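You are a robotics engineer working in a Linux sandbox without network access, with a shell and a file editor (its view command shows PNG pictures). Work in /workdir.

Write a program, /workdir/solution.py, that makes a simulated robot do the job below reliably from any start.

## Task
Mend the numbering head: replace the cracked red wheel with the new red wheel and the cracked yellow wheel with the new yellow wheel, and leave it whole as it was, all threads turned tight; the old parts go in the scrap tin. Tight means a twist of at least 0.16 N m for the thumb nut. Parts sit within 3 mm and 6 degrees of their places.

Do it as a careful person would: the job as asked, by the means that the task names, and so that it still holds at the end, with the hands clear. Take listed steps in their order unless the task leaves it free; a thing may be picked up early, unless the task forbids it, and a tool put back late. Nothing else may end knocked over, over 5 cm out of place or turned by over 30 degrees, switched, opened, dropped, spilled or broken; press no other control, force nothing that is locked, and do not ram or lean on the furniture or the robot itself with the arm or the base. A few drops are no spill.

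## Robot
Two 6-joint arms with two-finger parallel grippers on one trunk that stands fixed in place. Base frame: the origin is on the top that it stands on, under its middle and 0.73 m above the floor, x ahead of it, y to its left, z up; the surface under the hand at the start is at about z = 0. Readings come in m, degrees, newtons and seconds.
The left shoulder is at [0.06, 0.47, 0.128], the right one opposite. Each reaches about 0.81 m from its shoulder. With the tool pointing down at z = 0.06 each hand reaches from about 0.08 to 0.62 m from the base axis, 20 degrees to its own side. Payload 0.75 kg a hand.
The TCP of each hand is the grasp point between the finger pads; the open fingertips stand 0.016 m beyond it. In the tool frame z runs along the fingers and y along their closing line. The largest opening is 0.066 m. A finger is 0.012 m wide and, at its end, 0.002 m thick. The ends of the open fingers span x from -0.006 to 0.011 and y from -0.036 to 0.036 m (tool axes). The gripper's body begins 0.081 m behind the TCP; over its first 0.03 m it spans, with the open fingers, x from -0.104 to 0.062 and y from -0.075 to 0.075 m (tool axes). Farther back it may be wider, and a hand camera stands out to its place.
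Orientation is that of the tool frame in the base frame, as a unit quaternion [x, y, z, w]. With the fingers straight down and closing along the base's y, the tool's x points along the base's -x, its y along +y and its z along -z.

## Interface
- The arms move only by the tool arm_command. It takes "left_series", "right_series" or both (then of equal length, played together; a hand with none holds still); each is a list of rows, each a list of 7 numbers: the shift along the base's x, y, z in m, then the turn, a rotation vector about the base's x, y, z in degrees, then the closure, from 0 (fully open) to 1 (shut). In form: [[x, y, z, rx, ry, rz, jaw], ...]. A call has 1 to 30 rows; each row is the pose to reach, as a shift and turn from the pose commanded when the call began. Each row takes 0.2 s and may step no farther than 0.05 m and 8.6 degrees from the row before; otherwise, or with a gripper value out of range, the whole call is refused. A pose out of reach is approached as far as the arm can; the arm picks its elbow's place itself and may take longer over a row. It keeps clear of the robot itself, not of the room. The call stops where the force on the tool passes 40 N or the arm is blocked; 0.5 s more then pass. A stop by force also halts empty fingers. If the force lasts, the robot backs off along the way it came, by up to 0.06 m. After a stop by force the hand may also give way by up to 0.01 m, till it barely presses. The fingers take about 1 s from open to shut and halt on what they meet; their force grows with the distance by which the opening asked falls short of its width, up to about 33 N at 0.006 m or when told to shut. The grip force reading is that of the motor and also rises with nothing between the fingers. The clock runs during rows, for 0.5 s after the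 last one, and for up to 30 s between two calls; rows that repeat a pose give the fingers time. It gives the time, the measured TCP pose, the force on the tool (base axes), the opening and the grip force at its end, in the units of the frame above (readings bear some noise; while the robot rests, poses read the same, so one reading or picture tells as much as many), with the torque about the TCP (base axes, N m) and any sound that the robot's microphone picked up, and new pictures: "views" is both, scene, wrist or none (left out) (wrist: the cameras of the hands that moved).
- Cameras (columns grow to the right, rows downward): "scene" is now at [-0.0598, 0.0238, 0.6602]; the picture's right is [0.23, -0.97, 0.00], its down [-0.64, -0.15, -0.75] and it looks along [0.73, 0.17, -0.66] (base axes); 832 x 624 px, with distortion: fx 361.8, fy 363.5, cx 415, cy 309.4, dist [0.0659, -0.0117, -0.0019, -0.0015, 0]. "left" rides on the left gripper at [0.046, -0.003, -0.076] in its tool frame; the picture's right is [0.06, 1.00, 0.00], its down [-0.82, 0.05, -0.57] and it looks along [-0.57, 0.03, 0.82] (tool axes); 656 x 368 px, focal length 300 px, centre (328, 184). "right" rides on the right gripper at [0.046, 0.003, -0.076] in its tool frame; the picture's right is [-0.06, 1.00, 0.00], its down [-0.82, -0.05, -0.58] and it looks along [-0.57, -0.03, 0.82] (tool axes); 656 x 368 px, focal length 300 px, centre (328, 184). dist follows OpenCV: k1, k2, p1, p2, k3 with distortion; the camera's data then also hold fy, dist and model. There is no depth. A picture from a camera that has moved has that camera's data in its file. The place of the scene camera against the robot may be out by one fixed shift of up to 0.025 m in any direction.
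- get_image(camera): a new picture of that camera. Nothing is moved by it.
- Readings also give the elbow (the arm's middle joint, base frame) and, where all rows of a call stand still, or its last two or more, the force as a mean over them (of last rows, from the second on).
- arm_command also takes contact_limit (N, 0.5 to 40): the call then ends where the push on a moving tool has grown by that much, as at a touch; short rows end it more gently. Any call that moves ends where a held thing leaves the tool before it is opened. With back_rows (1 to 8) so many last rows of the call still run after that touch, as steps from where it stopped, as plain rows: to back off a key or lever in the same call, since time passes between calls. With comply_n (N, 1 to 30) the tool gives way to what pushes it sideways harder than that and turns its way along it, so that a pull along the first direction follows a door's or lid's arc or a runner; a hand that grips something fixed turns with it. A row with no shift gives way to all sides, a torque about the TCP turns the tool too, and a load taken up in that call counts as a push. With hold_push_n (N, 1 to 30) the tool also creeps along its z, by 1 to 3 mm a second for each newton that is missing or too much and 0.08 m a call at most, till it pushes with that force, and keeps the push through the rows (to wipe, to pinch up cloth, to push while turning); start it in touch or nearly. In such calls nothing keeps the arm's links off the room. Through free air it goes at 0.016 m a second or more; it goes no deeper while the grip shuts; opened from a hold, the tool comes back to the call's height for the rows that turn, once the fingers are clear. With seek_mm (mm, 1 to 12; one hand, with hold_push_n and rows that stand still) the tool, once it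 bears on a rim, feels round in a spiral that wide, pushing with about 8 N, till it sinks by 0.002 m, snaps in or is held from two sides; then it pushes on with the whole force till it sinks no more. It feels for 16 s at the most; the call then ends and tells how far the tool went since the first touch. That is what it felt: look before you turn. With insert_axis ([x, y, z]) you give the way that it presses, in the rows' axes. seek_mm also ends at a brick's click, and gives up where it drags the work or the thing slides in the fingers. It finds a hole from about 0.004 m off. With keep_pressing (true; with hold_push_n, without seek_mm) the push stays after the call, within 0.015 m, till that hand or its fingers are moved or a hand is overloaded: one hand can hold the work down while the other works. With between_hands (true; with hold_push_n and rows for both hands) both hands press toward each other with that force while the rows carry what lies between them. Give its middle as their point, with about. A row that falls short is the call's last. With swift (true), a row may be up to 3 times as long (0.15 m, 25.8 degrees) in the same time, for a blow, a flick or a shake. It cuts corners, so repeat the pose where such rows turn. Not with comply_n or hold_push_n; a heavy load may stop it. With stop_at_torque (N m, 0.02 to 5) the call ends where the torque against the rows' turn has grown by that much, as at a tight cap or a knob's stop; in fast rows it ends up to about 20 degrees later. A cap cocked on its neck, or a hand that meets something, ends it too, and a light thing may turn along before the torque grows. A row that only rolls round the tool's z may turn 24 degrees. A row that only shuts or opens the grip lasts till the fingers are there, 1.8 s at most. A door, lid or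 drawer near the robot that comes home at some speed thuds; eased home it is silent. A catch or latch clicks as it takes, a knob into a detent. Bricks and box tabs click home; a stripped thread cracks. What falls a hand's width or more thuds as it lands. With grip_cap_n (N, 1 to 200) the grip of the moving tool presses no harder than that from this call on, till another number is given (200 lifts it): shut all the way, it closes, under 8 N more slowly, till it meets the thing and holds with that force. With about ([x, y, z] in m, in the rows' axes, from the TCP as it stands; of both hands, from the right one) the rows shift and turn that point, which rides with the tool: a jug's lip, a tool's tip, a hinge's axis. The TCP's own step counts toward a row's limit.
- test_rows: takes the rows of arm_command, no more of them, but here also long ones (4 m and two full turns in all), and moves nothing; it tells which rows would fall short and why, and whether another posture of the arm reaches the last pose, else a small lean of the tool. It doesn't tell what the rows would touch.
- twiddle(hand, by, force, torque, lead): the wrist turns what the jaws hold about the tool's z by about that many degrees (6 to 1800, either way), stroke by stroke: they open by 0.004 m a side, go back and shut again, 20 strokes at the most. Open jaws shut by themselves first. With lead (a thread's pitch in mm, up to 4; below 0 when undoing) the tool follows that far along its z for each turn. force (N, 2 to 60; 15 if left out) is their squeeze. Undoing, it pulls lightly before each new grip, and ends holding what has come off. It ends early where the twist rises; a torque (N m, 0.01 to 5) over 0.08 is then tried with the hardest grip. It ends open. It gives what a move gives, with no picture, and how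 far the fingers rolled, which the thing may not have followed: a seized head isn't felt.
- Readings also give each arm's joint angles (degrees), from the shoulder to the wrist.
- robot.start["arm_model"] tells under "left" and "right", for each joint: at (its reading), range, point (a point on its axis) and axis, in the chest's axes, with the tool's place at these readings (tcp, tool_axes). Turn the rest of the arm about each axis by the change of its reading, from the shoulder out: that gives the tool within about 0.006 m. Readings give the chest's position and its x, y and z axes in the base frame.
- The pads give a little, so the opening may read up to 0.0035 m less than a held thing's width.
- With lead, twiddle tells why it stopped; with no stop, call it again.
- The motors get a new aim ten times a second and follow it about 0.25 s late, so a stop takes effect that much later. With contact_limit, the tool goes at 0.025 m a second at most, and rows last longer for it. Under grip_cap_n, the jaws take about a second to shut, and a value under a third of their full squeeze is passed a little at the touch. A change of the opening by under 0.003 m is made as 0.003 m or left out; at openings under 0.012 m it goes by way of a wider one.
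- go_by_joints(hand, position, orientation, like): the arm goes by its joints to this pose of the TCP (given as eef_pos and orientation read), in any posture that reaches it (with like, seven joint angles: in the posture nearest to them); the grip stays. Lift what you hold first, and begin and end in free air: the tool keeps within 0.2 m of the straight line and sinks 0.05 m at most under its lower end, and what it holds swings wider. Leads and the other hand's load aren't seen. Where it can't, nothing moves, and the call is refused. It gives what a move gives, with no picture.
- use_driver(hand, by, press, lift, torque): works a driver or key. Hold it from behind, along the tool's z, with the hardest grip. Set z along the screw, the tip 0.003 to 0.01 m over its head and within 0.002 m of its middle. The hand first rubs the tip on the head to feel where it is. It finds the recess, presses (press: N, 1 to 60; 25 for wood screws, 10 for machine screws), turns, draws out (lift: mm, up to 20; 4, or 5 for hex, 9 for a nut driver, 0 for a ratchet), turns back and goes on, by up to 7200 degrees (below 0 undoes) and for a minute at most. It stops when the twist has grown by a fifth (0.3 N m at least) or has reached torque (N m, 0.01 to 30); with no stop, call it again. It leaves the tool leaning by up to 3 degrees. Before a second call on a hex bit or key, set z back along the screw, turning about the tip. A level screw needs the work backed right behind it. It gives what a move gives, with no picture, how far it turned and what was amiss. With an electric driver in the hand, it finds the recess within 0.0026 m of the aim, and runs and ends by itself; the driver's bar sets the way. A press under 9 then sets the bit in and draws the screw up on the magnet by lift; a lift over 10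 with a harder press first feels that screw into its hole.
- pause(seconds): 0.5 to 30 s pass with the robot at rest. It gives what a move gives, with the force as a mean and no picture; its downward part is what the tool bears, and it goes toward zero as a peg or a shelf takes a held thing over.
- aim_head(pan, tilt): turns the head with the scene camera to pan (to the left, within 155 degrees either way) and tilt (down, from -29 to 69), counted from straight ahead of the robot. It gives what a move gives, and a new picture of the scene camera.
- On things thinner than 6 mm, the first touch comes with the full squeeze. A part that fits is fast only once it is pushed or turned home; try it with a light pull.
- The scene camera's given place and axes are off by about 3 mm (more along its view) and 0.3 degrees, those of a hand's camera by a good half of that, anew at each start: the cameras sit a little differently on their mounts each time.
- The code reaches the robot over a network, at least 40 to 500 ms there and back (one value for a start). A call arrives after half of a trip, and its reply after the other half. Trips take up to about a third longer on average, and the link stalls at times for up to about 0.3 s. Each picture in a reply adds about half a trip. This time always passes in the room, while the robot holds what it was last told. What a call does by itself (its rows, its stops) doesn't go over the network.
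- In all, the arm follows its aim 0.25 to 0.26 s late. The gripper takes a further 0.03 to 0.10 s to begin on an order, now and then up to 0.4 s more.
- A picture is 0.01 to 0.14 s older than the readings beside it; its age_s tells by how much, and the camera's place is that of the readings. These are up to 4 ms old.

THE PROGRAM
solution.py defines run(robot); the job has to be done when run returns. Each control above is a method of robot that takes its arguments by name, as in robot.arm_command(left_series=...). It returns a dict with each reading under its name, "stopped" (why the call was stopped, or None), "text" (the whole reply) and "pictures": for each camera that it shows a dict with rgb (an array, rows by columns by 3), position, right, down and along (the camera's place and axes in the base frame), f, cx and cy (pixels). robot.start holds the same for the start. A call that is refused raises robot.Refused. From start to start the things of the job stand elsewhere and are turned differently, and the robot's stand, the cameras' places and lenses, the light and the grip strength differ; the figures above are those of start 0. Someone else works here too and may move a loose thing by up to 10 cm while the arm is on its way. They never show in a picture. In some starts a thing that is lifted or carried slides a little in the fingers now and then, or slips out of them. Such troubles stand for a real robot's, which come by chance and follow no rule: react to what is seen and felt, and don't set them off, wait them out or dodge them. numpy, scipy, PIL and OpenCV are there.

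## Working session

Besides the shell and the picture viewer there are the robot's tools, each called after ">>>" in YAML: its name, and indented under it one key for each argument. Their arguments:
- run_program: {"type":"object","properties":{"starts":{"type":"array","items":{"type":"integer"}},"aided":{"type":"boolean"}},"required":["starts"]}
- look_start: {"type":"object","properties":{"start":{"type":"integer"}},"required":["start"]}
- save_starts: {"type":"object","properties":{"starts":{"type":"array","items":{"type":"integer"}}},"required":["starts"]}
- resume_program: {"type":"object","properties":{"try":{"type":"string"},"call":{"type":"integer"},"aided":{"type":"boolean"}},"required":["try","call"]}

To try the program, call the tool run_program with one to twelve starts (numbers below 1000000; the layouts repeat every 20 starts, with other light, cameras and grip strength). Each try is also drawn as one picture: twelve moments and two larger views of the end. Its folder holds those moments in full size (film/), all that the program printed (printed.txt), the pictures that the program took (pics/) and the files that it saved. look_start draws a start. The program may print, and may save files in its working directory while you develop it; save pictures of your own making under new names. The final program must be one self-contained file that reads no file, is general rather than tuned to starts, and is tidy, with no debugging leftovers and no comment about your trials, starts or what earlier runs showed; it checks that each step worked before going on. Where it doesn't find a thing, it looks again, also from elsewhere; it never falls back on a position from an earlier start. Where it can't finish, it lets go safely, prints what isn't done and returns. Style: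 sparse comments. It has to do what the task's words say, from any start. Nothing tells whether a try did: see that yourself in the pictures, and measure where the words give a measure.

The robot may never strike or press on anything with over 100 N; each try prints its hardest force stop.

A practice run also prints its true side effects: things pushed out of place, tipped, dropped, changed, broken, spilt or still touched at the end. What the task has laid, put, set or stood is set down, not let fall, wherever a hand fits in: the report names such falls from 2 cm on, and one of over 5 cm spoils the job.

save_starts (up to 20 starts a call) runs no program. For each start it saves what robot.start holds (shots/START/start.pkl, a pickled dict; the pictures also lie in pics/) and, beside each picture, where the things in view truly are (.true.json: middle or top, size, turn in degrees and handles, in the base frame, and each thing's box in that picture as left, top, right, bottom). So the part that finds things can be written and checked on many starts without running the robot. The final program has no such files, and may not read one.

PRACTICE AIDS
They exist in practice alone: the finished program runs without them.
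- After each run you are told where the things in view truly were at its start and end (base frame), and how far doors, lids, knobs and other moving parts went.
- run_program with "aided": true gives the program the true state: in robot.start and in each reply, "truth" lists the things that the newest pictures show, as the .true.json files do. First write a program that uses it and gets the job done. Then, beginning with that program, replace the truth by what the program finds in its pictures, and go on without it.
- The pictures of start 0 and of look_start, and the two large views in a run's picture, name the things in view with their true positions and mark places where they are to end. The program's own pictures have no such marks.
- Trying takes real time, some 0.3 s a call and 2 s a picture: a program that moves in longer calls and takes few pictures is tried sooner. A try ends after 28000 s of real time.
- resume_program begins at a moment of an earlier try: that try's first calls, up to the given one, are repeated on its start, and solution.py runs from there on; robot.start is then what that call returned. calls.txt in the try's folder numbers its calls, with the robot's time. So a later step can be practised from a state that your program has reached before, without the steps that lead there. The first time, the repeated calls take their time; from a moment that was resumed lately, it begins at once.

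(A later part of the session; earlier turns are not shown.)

```bash
cd /workdir; python3 -c "
import json,pickle
for s in range(20):
    d=json.load(open(f'shots/{s}/pics/000_scene.true.json'))
    st=pickle.load(open(f'shots/{s}/start.pkl','rb'))
    print('---',s, st['left_eef_pos'], st['right_eef_pos'], st['head pan, tilt'], st['pictures']['scene']['position'])
    for t in d['things']:
        if 'centre' in t and 'size' in t: print('   ',t['name'].ljust(24),t['centre'],t['size'],t['yaw'],t['tilt'],t['foot_top_z'])
"
```

```text
--- 0 [0.3324, 0.1189, 0.2315] [0.3188, -0.1502, 0.2319] [13.4, 41.1] [-0.0598  0.0238  0.6602]
    white wheel              [0.35, 0.026, 0.047] [0.04, 0.042, 0.013] -95.0 0 [0.04, 0.053]
    red wheel                [0.379, 0.148, 0.018] [0.04, 0.042, 0.013] -86.0 0 [0.011, 0.025]
    blue wheel               [0.35, 0.026, 0.073] [0.04, 0.042, 0.013] -95.0 0 [0.066, 0.08]
    yellow wheel             [0.493, 0.319, 0.018] [0.04, 0.042, 0.013] 40.0 0 [0.011, 0.025]
    end plate                [0.35, 0.019, 0.098] [0.061, 0.044, 0.01] -95.0 0 [0.093, 0.103]
    thumb nut                [0.35, 0.026, 0.111] [0.027, 0.026, 0.014] -95.0 0 [0.104, 0.118]
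    cracked red wheel        [0.35, 0.026, 0.06] [0.04, 0.042, 0.013] -95.0 0 [0.053, 0.067]
    cracked yellow wheel     [0.35, 0.026, 0.086] [0.04, 0.042, 0.013] -95.0 0 [0.08, 0.093]
    scrap tin                [0.386, -0.185, 0.022] [0.121, 0.089, 0.022] -95.0 0 [0.011, 0.033]
    service block            [0.35, 0.026, 0.063] [0.115, 0.082, 0.103] -95.0 0 [0.011, 0.114]
    grey baize board         [0.35, 0.026, 0.005] [0.692, 0.268, 0.012] -95.0 0 [0.0, 0.011]
    leaflet                  [0.594, -0.156, 0.131] [0.415, 0.19, 0.262] -91.0 0 [0.0, 0.262]
    sleeve heat sealer       [0.617, 0.229, 0.038] [0.22, 0.175, 0.076] -95.0 0 [0.0, 0.076]
--- 1 [0.3584, 0.3913, 0.2575] [0.2865, 0.0005, 0.2256] [26.0, 55.7] [-0.0831  0.0375  0.6361]
    white wheel              [0.341, 0.149, 0.042] [0.04, 0.042, 0.014] -87.0 0 [0.035, 0.049]
    red wheel                [0.378, 0.26, 0.013] [0.04, 0.042, 0.014] -123.0 0 [0.006, 0.02]
    blue wheel               [0.341, 0.149, 0.069] [0.04, 0.042, 0.014] -87.0 0 [0.062, 0.076]
    yellow wheel             [0.333, 0.478, 0.013] [0.04, 0.042, 0.014] 148.0 0 [0.006, 0.02]
    end plate                [0.342, 0.141, 0.094] [0.062, 0.044, 0.01] -87.0 0 [0.089, 0.099]
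    thumb nut                [0.341, 0.149, 0.107] [0.027, 0.026, 0.014] -87.0 0 [0.1, 0.114]
    cracked red wheel        [0.341, 0.149, 0.055] [0.04, 0.042, 0.014] -87.0 0 [0.049, 0.062]
    cracked yellow wheel     [0.341, 0.149, 0.082] [0.04, 0.042, 0.014] -87.0 0 [0.075, 0.089]
    scrap tin                [0.401, -0.05, 0.018] [0.134, 0.089, 0.023] -87.0 0 [0.006, 0.029]
    service block            [0.341, 0.149, 0.058] [0.116, 0.083, 0.104] -87.0 0 [0.006, 0.11]
    grey baize board         [0.341, 0.149, 0.001] [0.672, 0.251, 0.011] -87.0 0 [-0.005, 0.006]
    sleeve heat sealer       [0.58, 0.385, 0.033] [0.22, 0.175, 0.076] -87.0 0 [-0.005, 0.071]
--- 2 [0.3145, 0.1608, 0.2232] [0.3948, -0.4701, 0.2149] [-0.6, 63.0] [-0.0856 -0.0008  0.6259]
    white wheel              [0.325, 0.067, 0.04] [0.039, 0.041, 0.013] -85.0 0 [0.033, 0.046]
    red wheel                [0.299, 0.217, 0.012] [0.039, 0.041, 0.013] -121.0 0 [0.006, 0.019]
    blue wheel               [0.325, 0.067, 0.065] [0.039, 0.041, 0.013] -85.0 0 [0.059, 0.072]
    yellow wheel             [0.304, 0.402, 0.011] [0.039, 0.041, 0.013] -169.0 35 [-0.007, 0.029]
    end plate                [0.326, 0.06, 0.089] [0.059, 0.042, 0.009] -85.0 0 [0.085, 0.094]
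    thumb nut                [0.325, 0.067, 0.102] [0.026, 0.025, 0.014] -85.0 0 [0.095, 0.109]
    cracked red wheel        [0.325, 0.067, 0.053] [0.039, 0.041, 0.013] -85.0 0 [0.046, 0.059]
    cracked yellow wheel     [0.325, 0.067, 0.078] [0.039, 0.041, 0.013] -85.0 0 [0.072, 0.085]
    service block            [0.325, 0.067, 0.055] [0.111, 0.079, 0.099] -85.0 0 [0.006, 0.105]
    grey baize board         [0.325, 0.067, 0.0] [0.664, 0.269, 0.011] -85.0 0 [-0.006, 0.006]
    numbering press          [0.36, -0.627, 0.037] [0.152, 0.165, 0.086] -85.0 0 [-0.006, 0.08]
    postage printer          [0.615, -0.394, 0.057] [0.132, 0.175, 0.125] -85.0 0 [-0.006, 0.119]
--- 3 [0.3396, 0.0965, 0.26] [0.3106, -0.1664, 0.2259] [3.2, 55.3] [-0.0741  0.0048  0.6367]
    white wheel              [0.325, -0.016, 0.041] [0.04, 0.042, 0.013] -97.0 0 [0.034, 0.047]
    red wheel                [0.346, 0.096, 0.012] [0.04, 0.042, 0.013] -132.0 0 [0.006, 0.019]
    blue wheel               [0.325, -0.016, 0.067] [0.04, 0.042, 0.013] -97.0 0 [0.06, 0.074]
    yellow wheel             [0.41, 0.283, 0.012] [0.04, 0.042, 0.013] 18.0 0 [0.006, 0.019]
    end plate                [0.324, -0.024, 0.092] [0.061, 0.044, 0.009] -97.0 0 [0.087, 0.096]
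    thumb nut                [0.325, -0.016, 0.104] [0.027, 0.025, 0.014] -97.0 0 [0.097, 0.111]
    cracked red wheel        [0.325, -0.016, 0.054] [0.04, 0.042, 0.013] -97.0 0 [0.047, 0.061]
    cracked yellow wheel     [0.325, -0.016, 0.08] [0.04, 0.042, 0.013] -97.0 0 [0.074, 0.087]
    scrap tin                [0.354, -0.223, 0.017] [0.133, 0.092, 0.022] -97.0 0 [0.006, 0.027]
    service block            [0.325, -0.016, 0.057] [0.114, 0.081, 0.102] -97.0 0 [0.006, 0.108]
    grey baize board         [0.325, -0.016, 0.0] [0.672, 0.26, 0.011] -97.0 0 [-0.006, 0.006]
    leaflet                  [0.565, -0.18, 0.133] [0.439, 0.201, 0.277] -98.0 0 [-0.006, 0.272]
    sleeve heat sealer       [0.599, 0.177, 0.032] [0.22, 0.175, 0.076] -97.0 0 [-0.006, 0.07]
--- 4 [0.2922, 0.2004, 0.2958] [0.3478, -0.0481, 0.2334] [14.0, 58.5] [-0.081   0.0197  0.632 ]
    white wheel              [0.362, 0.107, 0.048] [0.041, 0.044, 0.014] -97.0 0 [0.041, 0.054]
    red wheel                [0.476, 0.186, 0.018] [0.041, 0.044, 0.014] -60.0 0 [0.011, 0.025]
    blue wheel               [0.362, 0.107, 0.075] [0.041, 0.044, 0.014] -97.0 0 [0.068, 0.082]
    yellow wheel             [0.45, 0.39, 0.018] [0.041, 0.044, 0.014] 134.0 0 [0.011, 0.025]
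    end plate                [0.361, 0.099, 0.101] [0.063, 0.045, 0.01] -97.0 0 [0.096, 0.106]
    thumb nut                [0.362, 0.107, 0.114] [0.028, 0.026, 0.015] -97.0 0 [0.107, 0.121]
    cracked red wheel        [0.362, 0.107, 0.061] [0.041, 0.044, 0.014] -97.0 0 [0.054, 0.068]
    cracked yellow wheel     [0.362, 0.107, 0.089] [0.041, 0.044, 0.014] -97.0 0 [0.082, 0.096]
    scrap tin                [0.391, -0.094, 0.022] [0.125, 0.082, 0.021] -97.0 0 [0.011, 0.032]
    service block            [0.362, 0.107, 0.064] [0.119, 0.085, 0.106] -97.0 0 [0.011, 0.117]
    grey baize board         [0.362, 0.107, 0.005] [0.654, 0.262, 0.012] -97.0 0 [0.0, 0.011]
    leaflet                  [0.616, -0.078, 0.122] [0.389, 0.178, 0.246] -103.0 0 [0.0, 0.245]
    picture postcard         [0.732, -0.124, 0.308] [0.14, 0.09, 0.002] -97.0 75 [0.265, 0.352]
--- 5 [0.3442, 0.2375, 0.2299] [0.3946, -0.4722, 0.2234] [18.0, 60.9] [-0.0861  0.024   0.6286]
    white wheel              [0.322, 0.088, 0.043] [0.041, 0.043, 0.014] -85.0 0 [0.036, 0.05]
    red wheel                [0.388, 0.194, 0.013] [0.041, 0.043, 0.014] 175.0 0 [0.006, 0.02]
    blue wheel               [0.322, 0.088, 0.07] [0.041, 0.043, 0.014] -85.0 0 [0.063, 0.077]
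    yellow wheel             [0.244, 0.368, 0.013] [0.041, 0.043, 0.014] 71.0 0 [0.006, 0.02]
    end plate                [0.323, 0.08, 0.096] [0.063, 0.045, 0.01] -85.0 0 [0.091, 0.101]
    thumb nut                [0.322, 0.088, 0.109] [0.028, 0.026, 0.015] -85.0 0 [0.102, 0.116]
    cracked red wheel        [0.322, 0.088, 0.056] [0.041, 0.043, 0.014] -85.0 0 [0.049, 0.063]
    cracked yellow wheel     [0.322, 0.088, 0.084] [0.041, 0.043, 0.014] -85.0 0 [0.077, 0.091]
    numbering press          [0.36, -0.606, 0.038] [0.152, 0.165, 0.086] -85.0 0 [-0.005, 0.081]
    service block            [0.322, 0.088, 0.059] [0.118, 0.085, 0.106] -85.0 0 [0.006, 0.112]
    grey baize board         [0.322, 0.088, 0.001] [0.671, 0.266, 0.011] -85.0 0 [-0.005, 0.006]
    postage printer          [0.614, -0.372, 0.058] [0.132, 0.175, 0.125] -85.0 0 [-0.005, 0.12]
--- 6 [0.382, 0.37, 0.2826] [0.3942, -0.4705, 0.2014] [9.8, 57.3] [-0.0781  0.0142  0.6337]
    white wheel              [0.354, 0.194, 0.042] [0.04, 0.042, 0.013] -91.0 0 [0.035, 0.049]
    red wheel                [0.366, 0.329, 0.014] [0.04, 0.042, 0.013] 49.0 0 [0.007, 0.02]
    blue wheel               [0.354, 0.194, 0.068] [0.04, 0.042, 0.013] -91.0 0 [0.062, 0.075]
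    yellow wheel             [0.358, 0.442, 0.014] [0.04, 0.042, 0.013] 65.0 0 [0.007, 0.02]
    end plate                [0.354, 0.187, 0.093] [0.061, 0.044, 0.009] -91.0 0 [0.088, 0.098]
    thumb nut                [0.354, 0.194, 0.106] [0.027, 0.025, 0.014] -91.0 0 [0.099, 0.113]
    cracked red wheel        [0.354, 0.194, 0.055] [0.04, 0.042, 0.013] -91.0 0 [0.048, 0.062]
    cracked yellow wheel     [0.354, 0.194, 0.081] [0.04, 0.042, 0.013] -91.0 0 [0.075, 0.088]
    numbering press          [0.316, -0.5, 0.038] [0.152, 0.165, 0.086] -91.0 0 [-0.005, 0.081]
    postcard bundle          [0.614, -0.52, 0.05] [0.14, 0.09, 0.022] -110.0 0 [0.039, 0.061]
    postcard bundle          [0.603, -0.51, 0.028] [0.14, 0.09, 0.022] -84.0 0 [0.017, 0.039]
    postcard bundle          [0.608, -0.515, 0.006] [0.14, 0.09, 0.022] -101.0 0 [-0.005, 0.017]
--- 7 [0.2972, 0.2959, 0.299] [0.2866, -0.0069, 0.2231] [27.8, 57.0] [-0.0861  0.0389  0.6341]
    white wheel              [0.353, 0.197, 0.041] [0.039, 0.041, 0.013] -91.0 0 [0.035, 0.048]
    red wheel                [0.398, 0.333, 0.014] [0.039, 0.041, 0.013] -65.0 0 [0.007, 0.02]
    blue wheel               [0.353, 0.197, 0.067] [0.039, 0.041, 0.013] -91.0 0 [0.061, 0.074]
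    yellow wheel             [0.327, 0.508, 0.014] [0.039, 0.041, 0.013] -42.0 0 [0.007, 0.02]
    end plate                [0.353, 0.19, 0.091] [0.059, 0.043, 0.009] -91.0 0 [0.086, 0.096]
    thumb nut                [0.353, 0.197, 0.104] [0.026, 0.025, 0.014] -91.0 0 [0.097, 0.111]
    cracked red wheel        [0.353, 0.197, 0.054] [0.039, 0.041, 0.013] -91.0 0 [0.048, 0.061]
    cracked yellow wheel     [0.353, 0.197, 0.08] [0.039, 0.041, 0.013] -91.0 0 [0.074, 0.086]
    scrap tin                [0.4, 0.001, 0.018] [0.121, 0.08, 0.021] -91.0 0 [0.007, 0.029]
    service block            [0.353, 0.197, 0.057] [0.111, 0.08, 0.099] -91.0 0 [0.007, 0.107]
    grey baize board         [0.353, 0.197, 0.002] [0.652, 0.253, 0.011] -91.0 0 [-0.004, 0.007]
    leaflet                  [0.612, 0.066, 0.128] [0.417, 0.191, 0.263] -89.0 0 [-0.004, 0.259]
    sleeve heat sealer       [0.606, 0.417, 0.034] [0.22, 0.175, 0.076] -91.0 0 [-0.004, 0.072]
--- 8 [0.2938, 0.3829, 0.2613] [0.3939, -0.4724, 0.202] [11.0, 57.2] [-0.0782  0.0158  0.6339]
    white wheel              [0.319, 0.208, 0.046] [0.042, 0.044, 0.014] -92.0 0 [0.039, 0.053]
    red wheel                [0.424, 0.326, 0.017] [0.042, 0.044, 0.014] -106.0 0 [0.01, 0.024]
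    blue wheel               [0.319, 0.208, 0.074] [0.042, 0.044, 0.014] -92.0 0 [0.067, 0.081]
    yellow wheel             [0.438, 0.455, 0.017] [0.042, 0.044, 0.014] 58.0 0 [0.01, 0.024]
    end plate                [0.318, 0.2, 0.1] [0.064, 0.046, 0.01] -92.0 0 [0.095, 0.105]
    thumb nut                [0.319, 0.208, 0.113] [0.028, 0.027, 0.015] -92.0 0 [0.106, 0.121]
    cracked red wheel        [0.319, 0.208, 0.06] [0.042, 0.044, 0.014] -92.0 0 [0.053, 0.067]
    cracked yellow wheel     [0.319, 0.208, 0.088] [0.042, 0.044, 0.014] -92.0 0 [0.081, 0.095]
    postcard bundle          [0.562, -0.513, 0.053] [0.14, 0.09, 0.022] -111.0 0 [0.042, 0.064]
    numbering press          [0.264, -0.486, 0.041] [0.152, 0.165, 0.086] -92.0 0 [-0.002, 0.084]
    postcard bundle          [0.551, -0.502, 0.031] [0.14, 0.09, 0.022] -85.0 0 [0.02, 0.042]
    postcard bundle          [0.556, -0.507, 0.009] [0.14, 0.09, 0.022] -102.0 0 [-0.002, 0.02]
    postage printer          [0.548, -0.287, 0.061] [0.132, 0.175, 0.125] -92.0 0 [-0.002, 0.123]
--- 9 [0.3713, 0.3185, 0.2725] [0.3435, -0.0701, 0.2247] [26.2, 51.1] [-0.0776  0.0404  0.6433]
    white wheel              [0.321, 0.125, 0.039] [0.042, 0.044, 0.014] -87.0 0 [0.032, 0.046]
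    red wheel                [0.27, 0.317, 0.009] [0.042, 0.044, 0.014] 49.0 0 [0.002, 0.016]
    blue wheel               [0.321, 0.125, 0.067] [0.042, 0.044, 0.014] -87.0 0 [0.06, 0.074]
    yellow wheel             [0.373, 0.459, 0.009] [0.042, 0.044, 0.014] -100.0 0 [0.002, 0.016]
    end plate                [0.322, 0.117, 0.092] [0.064, 0.046, 0.01] -87.0 0 [0.087, 0.097]
    thumb nut                [0.321, 0.125, 0.106] [0.028, 0.027, 0.015] -87.0 0 [0.098, 0.113]
    cracked red wheel        [0.321, 0.125, 0.053] [0.042, 0.044, 0.014] -87.0 0 [0.046, 0.06]
    cracked yellow wheel     [0.321, 0.125, 0.08] [0.042, 0.044, 0.014] -87.0 0 [0.073, 0.087]
    scrap tin                [0.384, -0.071, 0.012] [0.125, 0.09, 0.02] -87.0 0 [0.002, 0.022]
    service block            [0.321, 0.125, 0.056] [0.12, 0.086, 0.107] -87.0 0 [0.002, 0.109]
    leaflet                  [0.592, -0.022, 0.129] [0.439, 0.201, 0.277] -87.0 0 [-0.009, 0.268]
    grey baize board         [0.321, 0.125, -0.004] [0.665, 0.251, 0.011] -87.0 0 [-0.009, 0.002]
    sleeve heat sealer       [0.556, 0.364, 0.029] [0.22, 0.175, 0.076] -87.0 0 [-0.009, 0.067]
--- 10 [0.3029, 0.183, 0.2256] [0.3946, -0.4691, 0.2199] [17.5, 48.4] [-0.0694  0.0285  0.6476]
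    white wheel              [0.307, 0.072, 0.041] [0.04, 0.042, 0.013] -87.0 0 [0.034, 0.047]
    red wheel                [0.327, 0.188, 0.012] [0.04, 0.042, 0.013] -106.0 0 [0.006, 0.019]
    blue wheel               [0.307, 0.072, 0.067] [0.04, 0.042, 0.013] -87.0 0 [0.06, 0.074]
    yellow wheel             [0.345, 0.4, 0.012] [0.04, 0.042, 0.013] -107.0 0 [0.006, 0.019]
    end plate                [0.307, 0.064, 0.091] [0.061, 0.043, 0.009] -87.0 0 [0.087, 0.096]
    thumb nut                [0.307, 0.072, 0.104] [0.026, 0.025, 0.014] -87.0 0 [0.097, 0.111]
    cracked red wheel        [0.307, 0.072, 0.054] [0.04, 0.042, 0.013] -87.0 0 [0.047, 0.06]
    cracked yellow wheel     [0.307, 0.072, 0.08] [0.04, 0.042, 0.013] -87.0 0 [0.073, 0.087]
    service block            [0.307, 0.072, 0.057] [0.113, 0.081, 0.102] -87.0 0 [0.006, 0.107]
    grey baize board         [0.307, 0.072, 0.0] [0.696, 0.266, 0.012] -87.0 0 [-0.006, 0.006]
    postage printer          [0.578, -0.401, 0.057] [0.132, 0.175, 0.125] -87.0 0 [-0.006, 0.119]
    numbering press          [0.313, -0.623, 0.037] [0.152, 0.165, 0.086] -87.0 0 [-0.006, 0.08]
    postcard bundle          [0.612, -0.625, 0.049] [0.14, 0.09, 0.022] -106.0 0 [0.038, 0.06]
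--- 11 [0.3578, 0.2154, 0.2338] [0.3409, -0.0846, 0.2328] [4.0, 42.4] [-0.0585  0.007   0.6579]
    white wheel              [0.333, 0.077, 0.047] [0.041, 0.043, 0.014] -94.0 0 [0.04, 0.054]
    red wheel                [0.445, 0.157, 0.018] [0.041, 0.043, 0.014] -36.0 0 [0.011, 0.025]
    blue wheel               [0.333, 0.077, 0.074] [0.041, 0.043, 0.014] -94.0 0 [0.067, 0.081]
    yellow wheel             [0.473, 0.354, 0.018] [0.041, 0.043, 0.014] 32.0 0 [0.011, 0.025]
    end plate                [0.332, 0.069, 0.099] [0.062, 0.045, 0.01] -94.0 0 [0.094, 0.104]
    thumb nut                [0.333, 0.077, 0.113] [0.027, 0.026, 0.015] -94.0 0 [0.105, 0.12]
    cracked red wheel        [0.333, 0.077, 0.061] [0.041, 0.043, 0.014] -94.0 0 [0.054, 0.067]
    cracked yellow wheel     [0.333, 0.077, 0.088] [0.041, 0.043, 0.014] -94.0 0 [0.081, 0.095]
    scrap tin                [0.37, -0.127, 0.023] [0.123, 0.079, 0.023] -94.0 0 [0.011, 0.034]
    service block            [0.333, 0.077, 0.063] [0.117, 0.084, 0.105] -94.0 0 [0.011, 0.116]
    grey baize board         [0.333, 0.077, 0.005] [0.668, 0.253, 0.011] -94.0 0 [0.0, 0.011]
    leaflet                  [0.577, -0.091, 0.138] [0.439, 0.201, 0.277] -94.0 0 [0.0, 0.277]
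    sleeve heat sealer       [0.597, 0.283, 0.038] [0.22, 0.175, 0.076] -94.0 0 [0.0, 0.076]
--- 12 [0.4152, 0.345, 0.2337] [0.3436, -0.0699, 0.2327] [22.3, 55.2] [-0.0803  0.0327  0.6368]
    white wheel              [0.336, 0.127, 0.046] [0.042, 0.044, 0.014] -92.0 0 [0.039, 0.053]
    red wheel                [0.364, 0.254, 0.016] [0.042, 0.044, 0.014] -92.0 0 [0.009, 0.023]
    blue wheel               [0.336, 0.127, 0.074] [0.042, 0.044, 0.014] -92.0 0 [0.067, 0.081]
    yellow wheel             [0.368, 0.46, 0.013] [0.042, 0.044, 0.014] -14.0 26 [-0.004, 0.031]
    end plate                [0.336, 0.119, 0.1] [0.064, 0.046, 0.01] -92.0 0 [0.095, 0.105]
    thumb nut                [0.336, 0.127, 0.113] [0.028, 0.027, 0.015] -92.0 0 [0.106, 0.121]
    cracked red wheel        [0.336, 0.127, 0.06] [0.042, 0.044, 0.014] -92.0 0 [0.053, 0.067]
    cracked yellow wheel     [0.336, 0.127, 0.088] [0.042, 0.044, 0.014] -92.0 0 [0.081, 0.095]
    scrap tin                [0.382, -0.071, 0.021] [0.129, 0.084, 0.024] -92.0 0 [0.009, 0.033]
    leaflet                  [0.584, -0.034, 0.134] [0.431, 0.198, 0.273] -92.0 0 [-0.002, 0.27]
    sleeve heat sealer       [0.594, 0.341, 0.036] [0.22, 0.175, 0.076] -92.0 0 [-0.002, 0.074]
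    service block            [0.336, 0.127, 0.063] [0.12, 0.086, 0.107] -92.0 0 [0.009, 0.117]
    grey baize board         [0.336, 0.127, 0.003] [0.653, 0.268, 0.012] -92.0 0 [-0.002, 0.009]
--- 13 [0.2969, 0.2958, 0.3283] [0.2862, -0.0128, 0.2252] [15.6, 54.3] [-0.0758  0.0235  0.6382]
    white wheel              [0.317, 0.157, 0.042] [0.04, 0.042, 0.013] -88.0 0 [0.036, 0.049]
    red wheel                [0.393, 0.311, 0.014] [0.04, 0.042, 0.013] -150.0 0 [0.007, 0.021]
    blue wheel               [0.317, 0.157, 0.069] [0.04, 0.042, 0.013] -88.0 0 [0.062, 0.075]
    yellow wheel             [0.357, 0.49, 0.011] [0.04, 0.042, 0.013] 141.0 26 [-0.007, 0.03]
    end plate                [0.317, 0.15, 0.093] [0.061, 0.044, 0.009] -88.0 0 [0.088, 0.098]
    thumb nut                [0.317, 0.157, 0.106] [0.026, 0.025, 0.014] -88.0 0 [0.099, 0.113]
    cracked red wheel        [0.317, 0.157, 0.055] [0.04, 0.042, 0.013] -88.0 0 [0.049, 0.062]
    cracked yellow wheel     [0.317, 0.157, 0.082] [0.04, 0.042, 0.013] -88.0 0 [0.075, 0.088]
    scrap tin                [0.376, -0.035, 0.018] [0.125, 0.081, 0.021] -88.0 0 [0.007, 0.029]
    service block            [0.317, 0.157, 0.058] [0.113, 0.081, 0.102] -88.0 0 [0.007, 0.109]
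    grey baize board         [0.317, 0.157, 0.002] [0.648, 0.253, 0.011] -88.0 0 [-0.004, 0.007]
    leaflet                  [0.563, 0.024, 0.121] [0.395, 0.181, 0.25] -88.0 0 [-0.004, 0.246]
    sleeve heat sealer       [0.557, 0.392, 0.034] [0.22, 0.175, 0.076] -88.0 0 [-0.004, 0.072]
--- 14 [0.2985, 0.1905, 0.2651] [0.3956, -0.4712, 0.2591] [22.3, 47.3] [-0.0709  0.0366  0.6494]
    white wheel              [0.31, 0.087, 0.042] [0.04, 0.042, 0.013] -86.0 0 [0.035, 0.049]
    red wheel                [0.3, 0.263, 0.013] [0.04, 0.042, 0.013] -105.0 0 [0.006, 0.02]
    blue wheel               [0.31, 0.087, 0.069] [0.04, 0.042, 0.013] -86.0 0 [0.062, 0.075]
    yellow wheel             [0.36, 0.373, 0.013] [0.04, 0.042, 0.013] 104.0 0 [0.006, 0.02]
    end plate                [0.31, 0.079, 0.093] [0.062, 0.044, 0.01] -86.0 0 [0.089, 0.098]
    thumb nut                [0.31, 0.087, 0.106] [0.027, 0.026, 0.014] -86.0 0 [0.099, 0.114]
    cracked red wheel        [0.31, 0.087, 0.055] [0.04, 0.042, 0.013] -86.0 0 [0.048, 0.062]
    cracked yellow wheel     [0.31, 0.087, 0.082] [0.04, 0.042, 0.013] -86.0 0 [0.075, 0.089]
    service block            [0.31, 0.087, 0.058] [0.115, 0.083, 0.103] -86.0 0 [0.006, 0.11]
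    grey baize board         [0.31, 0.087, 0.0] [0.674, 0.251, 0.012] -86.0 0 [-0.006, 0.006]
    numbering press          [0.33, -0.608, 0.037] [0.152, 0.165, 0.086] -86.0 0 [-0.006, 0.08]
    postage printer          [0.59, -0.38, 0.057] [0.132, 0.175, 0.125] -86.0 0 [-0.006, 0.119]
    postcard bundle          [0.629, -0.603, 0.049] [0.14, 0.09, 0.022] -105.0 0 [0.038, 0.06]
--- 15 [0.3676, 0.329, 0.282] [0.3946, -0.4706, 0.2022] [11.8, 53.4] [-0.0733  0.0182  0.6396]
    white wheel              [0.317, 0.171, 0.036] [0.039, 0.041, 0.013] -89.0 0 [0.03, 0.043]
    red wheel                [0.373, 0.278, 0.008] [0.039, 0.041, 0.013] 26.0 0 [0.002, 0.015]
    blue wheel               [0.317, 0.171, 0.063] [0.039, 0.041, 0.013] -89.0 0 [0.056, 0.069]
    yellow wheel             [0.437, 0.427, 0.008] [0.039, 0.041, 0.013] -167.0 0 [0.002, 0.015]
    end plate                [0.317, 0.163, 0.087] [0.06, 0.043, 0.009] -89.0 0 [0.082, 0.092]
    thumb nut                [0.317, 0.171, 0.1] [0.026, 0.025, 0.014] -89.0 0 [0.093, 0.107]
    cracked red wheel        [0.317, 0.171, 0.049] [0.039, 0.041, 0.013] -89.0 0 [0.043, 0.056]
    cracked yellow wheel     [0.317, 0.171, 0.076] [0.039, 0.041, 0.013] -89.0 0 [0.069, 0.082]
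    numbering press          [0.3, -0.525, 0.033] [0.152, 0.165, 0.086] -89.0 0 [-0.01, 0.076]
    postcard bundle          [0.599, -0.535, 0.045] [0.14, 0.09, 0.022] -108.0 0 [0.034, 0.056]
    postcard bundle          [0.588, -0.525, 0.023] [0.14, 0.09, 0.022] -82.0 0 [0.012, 0.034]
    postcard bundle          [0.593, -0.53, 0.001] [0.14, 0.09, 0.022] -99.0 0 [-0.01, 0.012]
    postage printer          [0.572, -0.311, 0.053] [0.132, 0.175, 0.125] -89.0 0 [-0.01, 0.115]
--- 16 [0.3115, 0.3644, 0.322] [0.2855, -0.0234, 0.2272] [27.6, 47.4] [-0.0746  0.0446  0.6493]
    white wheel              [0.357, 0.169, 0.043] [0.04, 0.042, 0.013] -97.0 0 [0.037, 0.05]
    red wheel                [0.378, 0.329, 0.015] [0.04, 0.042, 0.013] -177.0 0 [0.008, 0.021]
    blue wheel               [0.357, 0.169, 0.07] [0.04, 0.042, 0.013] -97.0 0 [0.063, 0.077]
    yellow wheel             [0.395, 0.43, 0.015] [0.04, 0.042, 0.013] 136.0 0 [0.008, 0.021]
    end plate                [0.356, 0.161, 0.095] [0.061, 0.044, 0.01] -97.0 0 [0.09, 0.1]
    thumb nut                [0.357, 0.169, 0.108] [0.027, 0.026, 0.014] -97.0 0 [0.101, 0.115]
    cracked red wheel        [0.357, 0.169, 0.057] [0.04, 0.042, 0.013] -97.0 0 [0.05, 0.063]
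    cracked yellow wheel     [0.357, 0.169, 0.083] [0.04, 0.042, 0.013] -97.0 0 [0.077, 0.09]
    scrap tin                [0.387, -0.043, 0.02] [0.134, 0.088, 0.023] -97.0 0 [0.008, 0.031]
    service block            [0.357, 0.169, 0.059] [0.115, 0.082, 0.103] -97.0 0 [0.008, 0.111]
    grey baize board         [0.357, 0.169, 0.002] [0.691, 0.268, 0.012] -97.0 0 [-0.004, 0.008]
    leaflet                  [0.585, -0.057, 0.122] [0.398, 0.183, 0.251] -99.0 0 [-0.004, 0.247]
--- 17 [0.438, 0.2011, 0.2258] [0.3949, -0.4721, 0.2207] [-3.2, 51.6] [-0.0692 -0.0051  0.6423]
    white wheel              [0.322, 0.069, 0.041] [0.04, 0.042, 0.013] -88.0 0 [0.034, 0.047]
    red wheel                [0.389, 0.271, 0.012] [0.04, 0.042, 0.013] 78.0 0 [0.005, 0.019]
    blue wheel               [0.322, 0.069, 0.067] [0.04, 0.042, 0.013] -88.0 0 [0.061, 0.074]
    yellow wheel             [0.363, 0.341, 0.012] [0.04, 0.042, 0.013] -10.0 0 [0.005, 0.019]
    end plate                [0.322, 0.062, 0.092] [0.062, 0.044, 0.01] -88.0 0 [0.087, 0.097]
    thumb nut                [0.322, 0.069, 0.105] [0.027, 0.026, 0.014] -88.0 0 [0.098, 0.112]
    cracked red wheel        [0.322, 0.069, 0.054] [0.04, 0.042, 0.013] -88.0 0 [0.047, 0.061]
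    cracked yellow wheel     [0.322, 0.069, 0.081] [0.04, 0.042, 0.013] -88.0 0 [0.074, 0.087]
    sleeve heat sealer       [0.563, 0.302, 0.031] [0.22, 0.175, 0.076] -88.0 0 [-0.007, 0.069]
    postage printer          [0.586, -0.407, 0.056] [0.132, 0.175, 0.125] -88.0 0 [-0.007, 0.118]
    service block            [0.322, 0.069, 0.057] [0.115, 0.083, 0.103] -88.0 0 [0.005, 0.108]
    numbering press          [0.319, -0.626, 0.036] [0.152, 0.165, 0.086] -88.0 0 [-0.007, 0.079]
--- 18 [0.335, 0.111, 0.2319] [0.3946, -0.4699, 0.2246] [2.9, 41.9] [-0.0579  0.0052  0.6588]
    white wheel              [0.305, 0.015, 0.046] [0.041, 0.043, 0.014] -87.0 0 [0.039, 0.053]
    red wheel                [0.378, 0.2, 0.017] [0.041, 0.043, 0.014] 35.0 0 [0.011, 0.024]
    blue wheel               [0.305, 0.015, 0.073] [0.041, 0.043, 0.014] -87.0 0 [0.066, 0.08]
    yellow wheel             [0.396, 0.33, 0.017] [0.041, 0.043, 0.014] 26.0 0 [0.011, 0.024]
    end plate                [0.306, 0.008, 0.098] [0.062, 0.045, 0.01] -87.0 0 [0.093, 0.103]
    thumb nut                [0.305, 0.015, 0.111] [0.027, 0.026, 0.015] -87.0 0 [0.104, 0.119]
    cracked red wheel        [0.305, 0.015, 0.06] [0.041, 0.043, 0.014] -87.0 0 [0.053, 0.066]
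    cracked yellow wheel     [0.305, 0.015, 0.087] [0.041, 0.043, 0.014] -87.0 0 [0.08, 0.093]
    service block            [0.305, 0.015, 0.063] [0.116, 0.083, 0.104] -87.0 0 [0.011, 0.115]
    grey baize board         [0.305, 0.015, 0.005] [0.679, 0.257, 0.011] -87.0 0 [-0.001, 0.011]
    postage printer          [0.58, -0.455, 0.062] [0.132, 0.175, 0.125] -87.0 0 [-0.001, 0.124]
    numbering press          [0.317, -0.68, 0.042] [0.152, 0.165, 0.086] -87.0 0 [-0.001, 0.085]
--- 19 [0.3788, 0.3193, 0.2635] [0.2858, -0.025, 0.2229] [21.7, 58.2] [-0.0839  0.0302  0.6324]
    white wheel              [0.354, 0.112, 0.04] [0.039, 0.041, 0.013] -92.0 0 [0.033, 0.046]
    red wheel                [0.477, 0.204, 0.011] [0.039, 0.041, 0.013] 4.0 0 [0.005, 0.018]
    blue wheel               [0.354, 0.112, 0.066] [0.039, 0.041, 0.013] -92.0 0 [0.059, 0.072]
    yellow wheel             [0.402, 0.431, 0.011] [0.039, 0.041, 0.013] -72.0 0 [0.005, 0.018]
    end plate                [0.354, 0.105, 0.09] [0.06, 0.043, 0.009] -92.0 0 [0.085, 0.095]
    thumb nut                [0.354, 0.112, 0.103] [0.026, 0.025, 0.014] -92.0 0 [0.096, 0.11]
    cracked red wheel        [0.354, 0.112, 0.053] [0.039, 0.041, 0.013] -92.0 0 [0.046, 0.059]
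    cracked yellow wheel     [0.354, 0.112, 0.079] [0.039, 0.041, 0.013] -92.0 0 [0.072, 0.085]
    scrap tin                [0.403, -0.091, 0.015] [0.137, 0.08, 0.021] -92.0 0 [0.005, 0.026]
    service block            [0.354, 0.112, 0.055] [0.113, 0.081, 0.101] -92.0 0 [0.005, 0.106]
    grey baize board         [0.354, 0.112, -0.001] [0.671, 0.268, 0.011] -92.0 0 [-0.007, 0.005]
    sleeve heat sealer       [0.609, 0.33, 0.031] [0.22, 0.175, 0.076] -92.0 0 [-0.007, 0.069]
```

```bash
cd /workdir; python3 -c "
from PIL import Image
import numpy as np
for k in range(5):
    ims=[Image.open(f'shots/{s}/pics/000_scene.png') for s in range(4*k,4*k+4)]
    W=Image.new('RGB',(832*2,624*2))
    for i,im in enumerate(ims): W.paste(im,((i%2)*832,(i//2)*624))
    W.save(f'/tmp/sc{k}.png')
"
```

```text
(no output)
```

View /tmp/sc0.png

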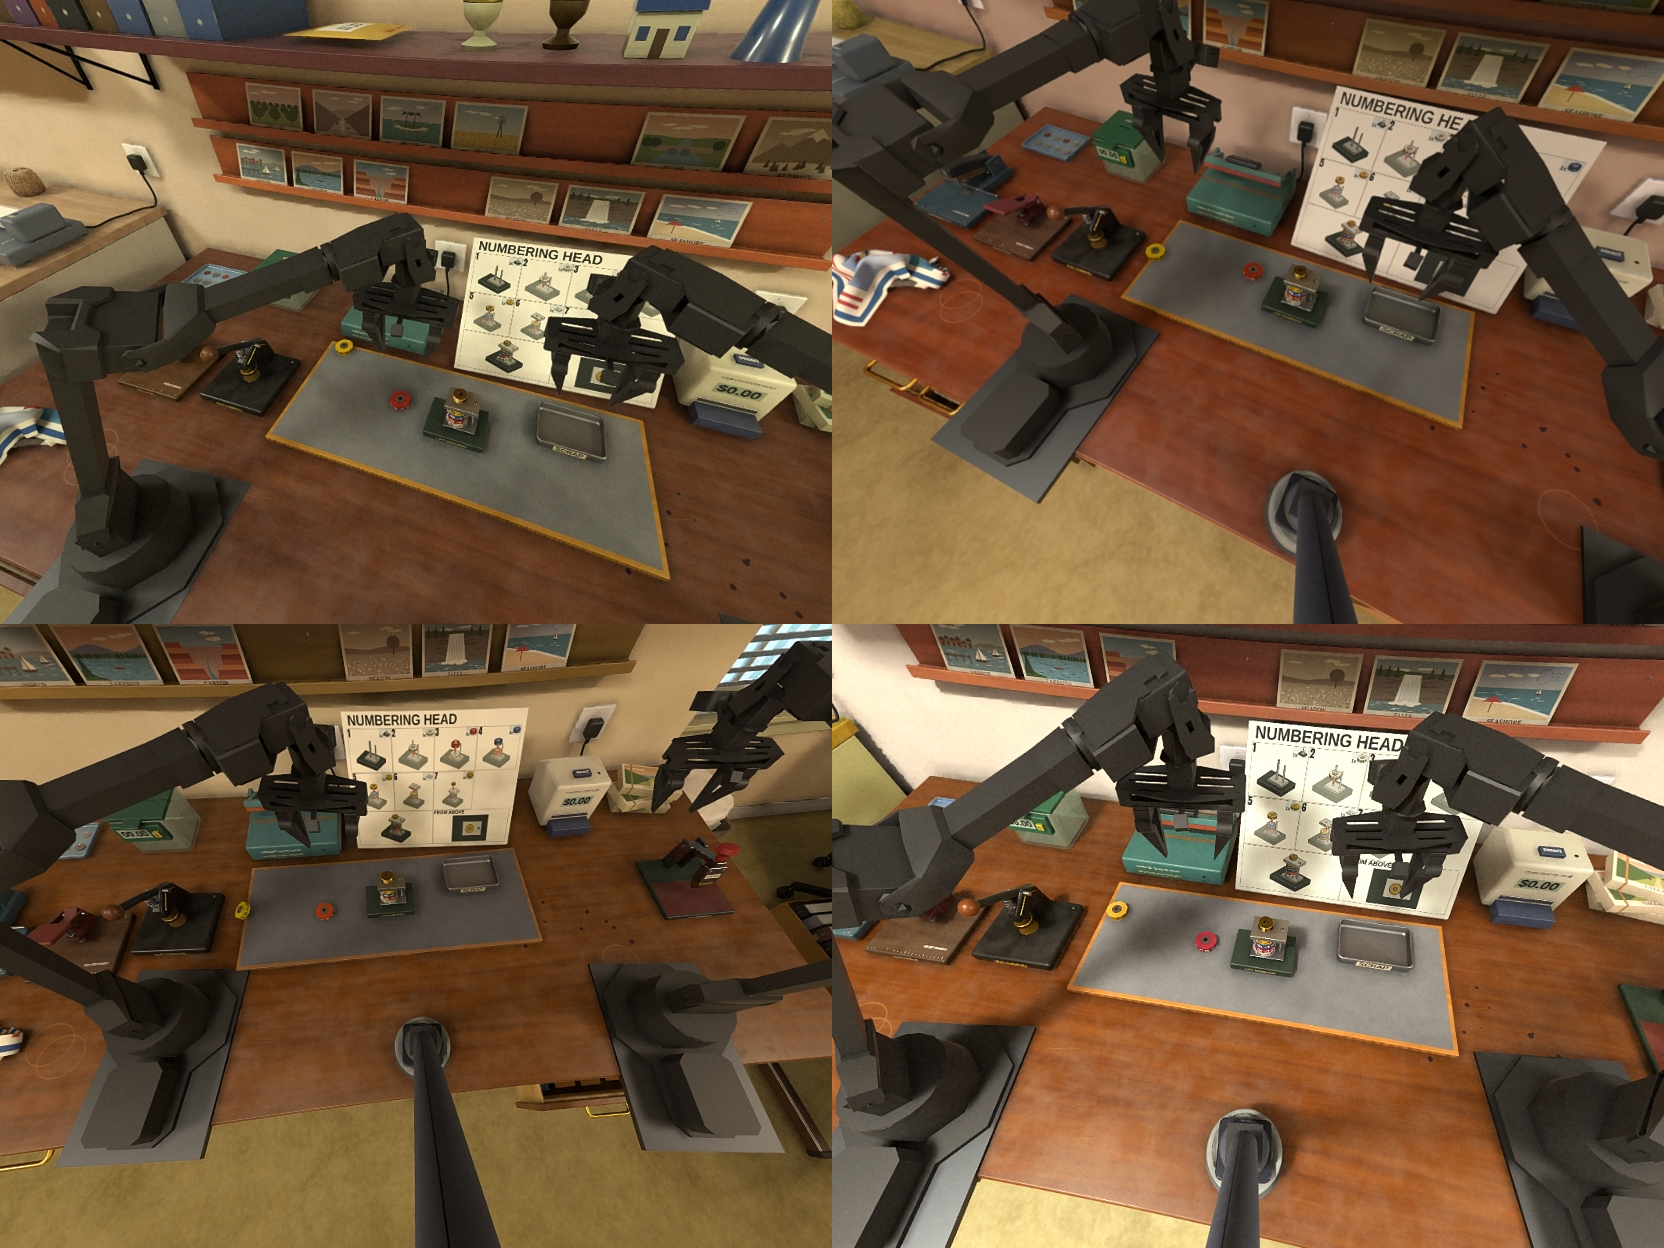

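```bash
cd /workdir; python3 -c "
from PIL import Image
import numpy as np
ims=[Image.open(f'shots/{s}/pics/000_left.png') for s in [0,2,3,10,11,18]]
W=Image.new('RGB',(656*2,368*3))
for i,im in enumerate(ims): W.paste(im,((i%2)*656,(i//2)*368))
W.save(f'/tmp/a.png')
"
```

```text
(no output)
```

View /tmp/a.png

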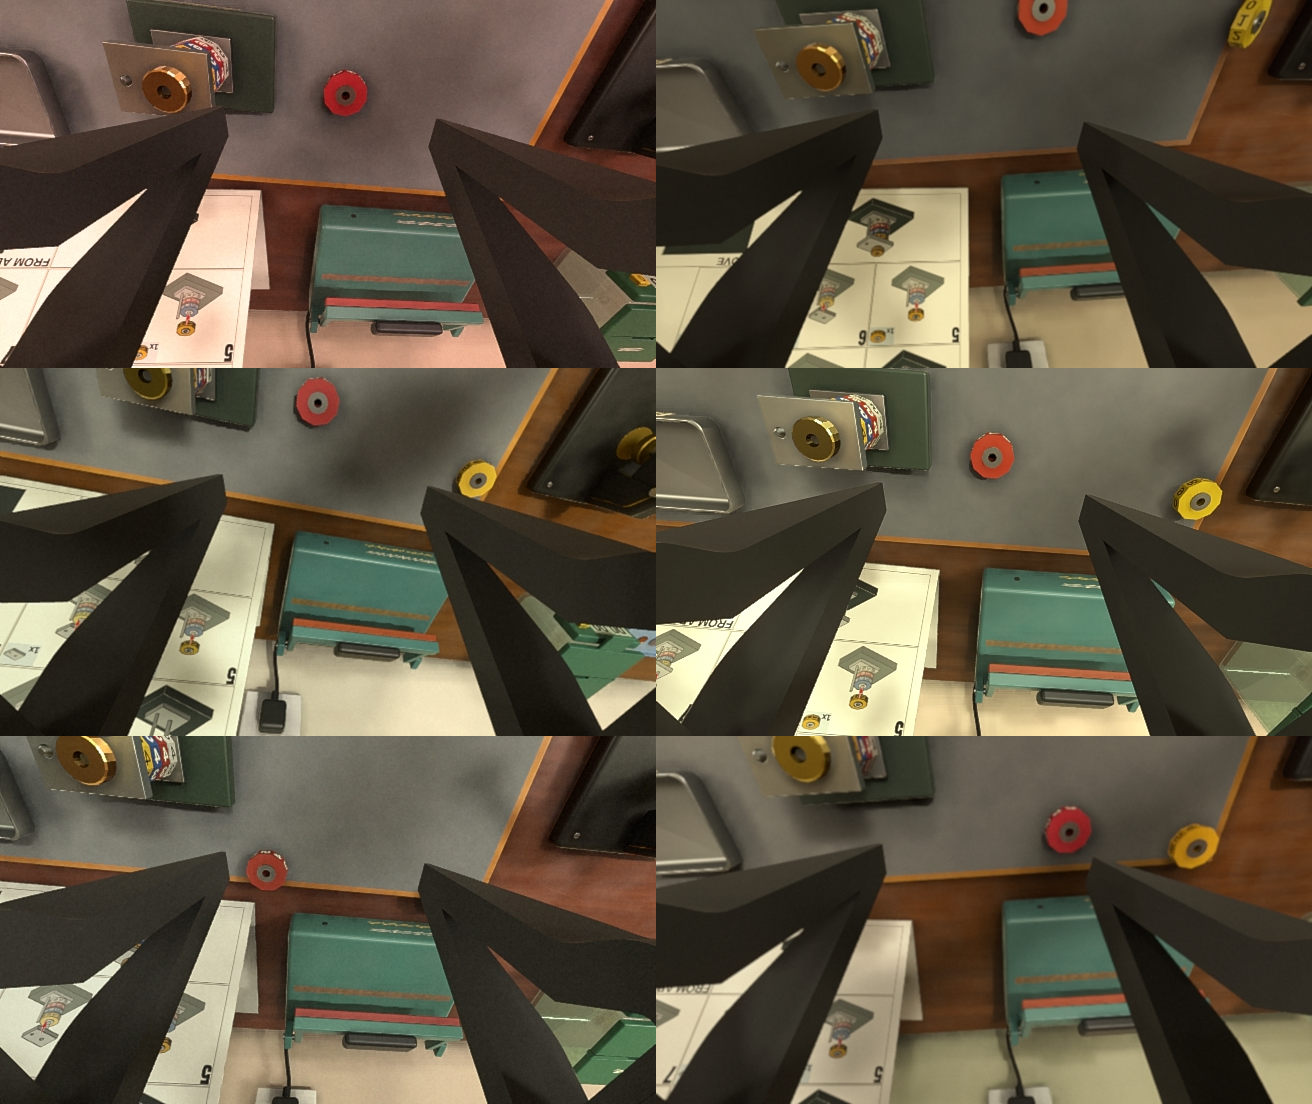

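```bash
mkdir -p /workdir/dev; cd /workdir; cat > dev/base0.py <<'EOF'
import numpy as np, pickle, math
from scipy.spatial.transform import Rotation as Rot

def down(yaw=0.0, pitch=0.0):
    return Rot.from_euler('z', yaw, degrees=True)*Rot.from_euler('y', pitch, degrees=True)*Rot.from_quat([0,1,0,0])

class Arm:
    def __init__(s, robot, side):
        s.r=robot; s.side=side; s.last=robot.start; s.jaw=0.0
        s.cp=s.p.copy(); s.cR=s.R
    @property
    def p(s): return np.array(s.last[s.side+'_eef_pos'],float)
    @property
    def R(s): return Rot.from_quat(s.last[s.side+'_orientation'])
    def go(s, p, R=None, jaw=None, step=0.03, hold=0, **kw):
        R=s.cR if R is None else R
        jaw=s.jaw if jaw is None else jaw
        while True:
            d=np.array(p)-s.cp; w=(R*s.cR.inv()).as_rotvec(degrees=True)
            n=max(1,math.ceil(np.linalg.norm(d)/step),math.ceil(np.linalg.norm(w)/7))
            m=min(n,30-hold)
            rows=[list(d*k/n)+list(w*k/n)+[jaw] for k in range(1,m+1)]
            rows+= [rows[-1]]*hold
            s.last=s.r.arm_command(**{s.side+'_series':[[float(v) for v in r] for r in rows]},**kw)
            s.cp=s.cp+d*m/n; s.cR=Rot.from_rotvec(w*m/n,degrees=True)*s.cR; s.jaw=jaw
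            if m==n: break
        print(s.side,'cmd',np.round(s.cp,4),'err mm',np.round((s.p-s.cp)*1000,1),'rot',np.round((s.R*s.cR.inv()).as_rotvec(degrees=True),2),'F',s.last[s.side+'_contact_force'],'T',s.last[s.side+'_wrist_torque'],'w',s.last[s.side+'_gripper_width'],s.last['stopped'], 't',s.last['t'])
        return s.last
def truth(rep,name):
    T=rep['truth']
    if isinstance(T,dict): T=T['things']
    for t in T:
        if t['name']==name and 'centre' in t: return t
EOF
cat dev/base0.py > solution.py; cat >> solution.py <<'EOF'
def run(robot):
    L=Arm(robot,'left'); R=Arm(robot,'right')
    print(robot.start['truth'][:2])
    c=np.array(truth(robot.start,'thumb nut')['centre'])
    lf=np.array(truth(robot.start,'leaflet')['centre'])
    out=[]
    L.go([0.33,0.25,0.25],down())
    r=R.go([lf[0]-0.14,lf[1]+0.08,0.22],down(0,-45),views='wrist'); print(r['text'])
    r=R.go([lf[0]-0.14,lf[1]-0.08,0.22],down(0,-45),views='wrist')
    r=R.go([lf[0]-0.14,lf[1]+0.08,0.15],down(0,-45),views='wrist')
    r=R.go([lf[0]-0.14,lf[1]-0.05,0.15],down(0,-45),views='wrist')
    R.go([0.33,-0.25,0.25],down())
    for dz in [0.09,0.04]:
        r=L.go(c+[0,0,dz],down(),views='wrist'); out.append(r)
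    r=L.go(c+[-0.07,0,0.02],down(),views='wrist'); out.append(r)
    r=L.go(c+[-0.08,0,-0.04],down(0,-20),views='wrist'); out.append(r)
    r=L.go(c+[-0.07,0,0.05],down(0),views='wrist'); out.append(r)
    r=L.go(c+[0.0,0.08,0.05],down(-90),views='wrist'); out.append(r)
    r=L.go(c+[0.0,0.07,-0.04],down(-90),views='wrist'); out.append(r)
    w=np.array(truth(robot.start,'red wheel')['centre'])
    r=L.go(w+[0,0,0.1],down(0),views='wrist'); out.append(r)
    r=L.go(w+[0,0,0.035],down(0),views='both'); out.append(r)
    print(r['text']); print(r.keys())
    pickle.dump(out,open('out.pkl','wb'))
EOF
```

```text
(no output)
```

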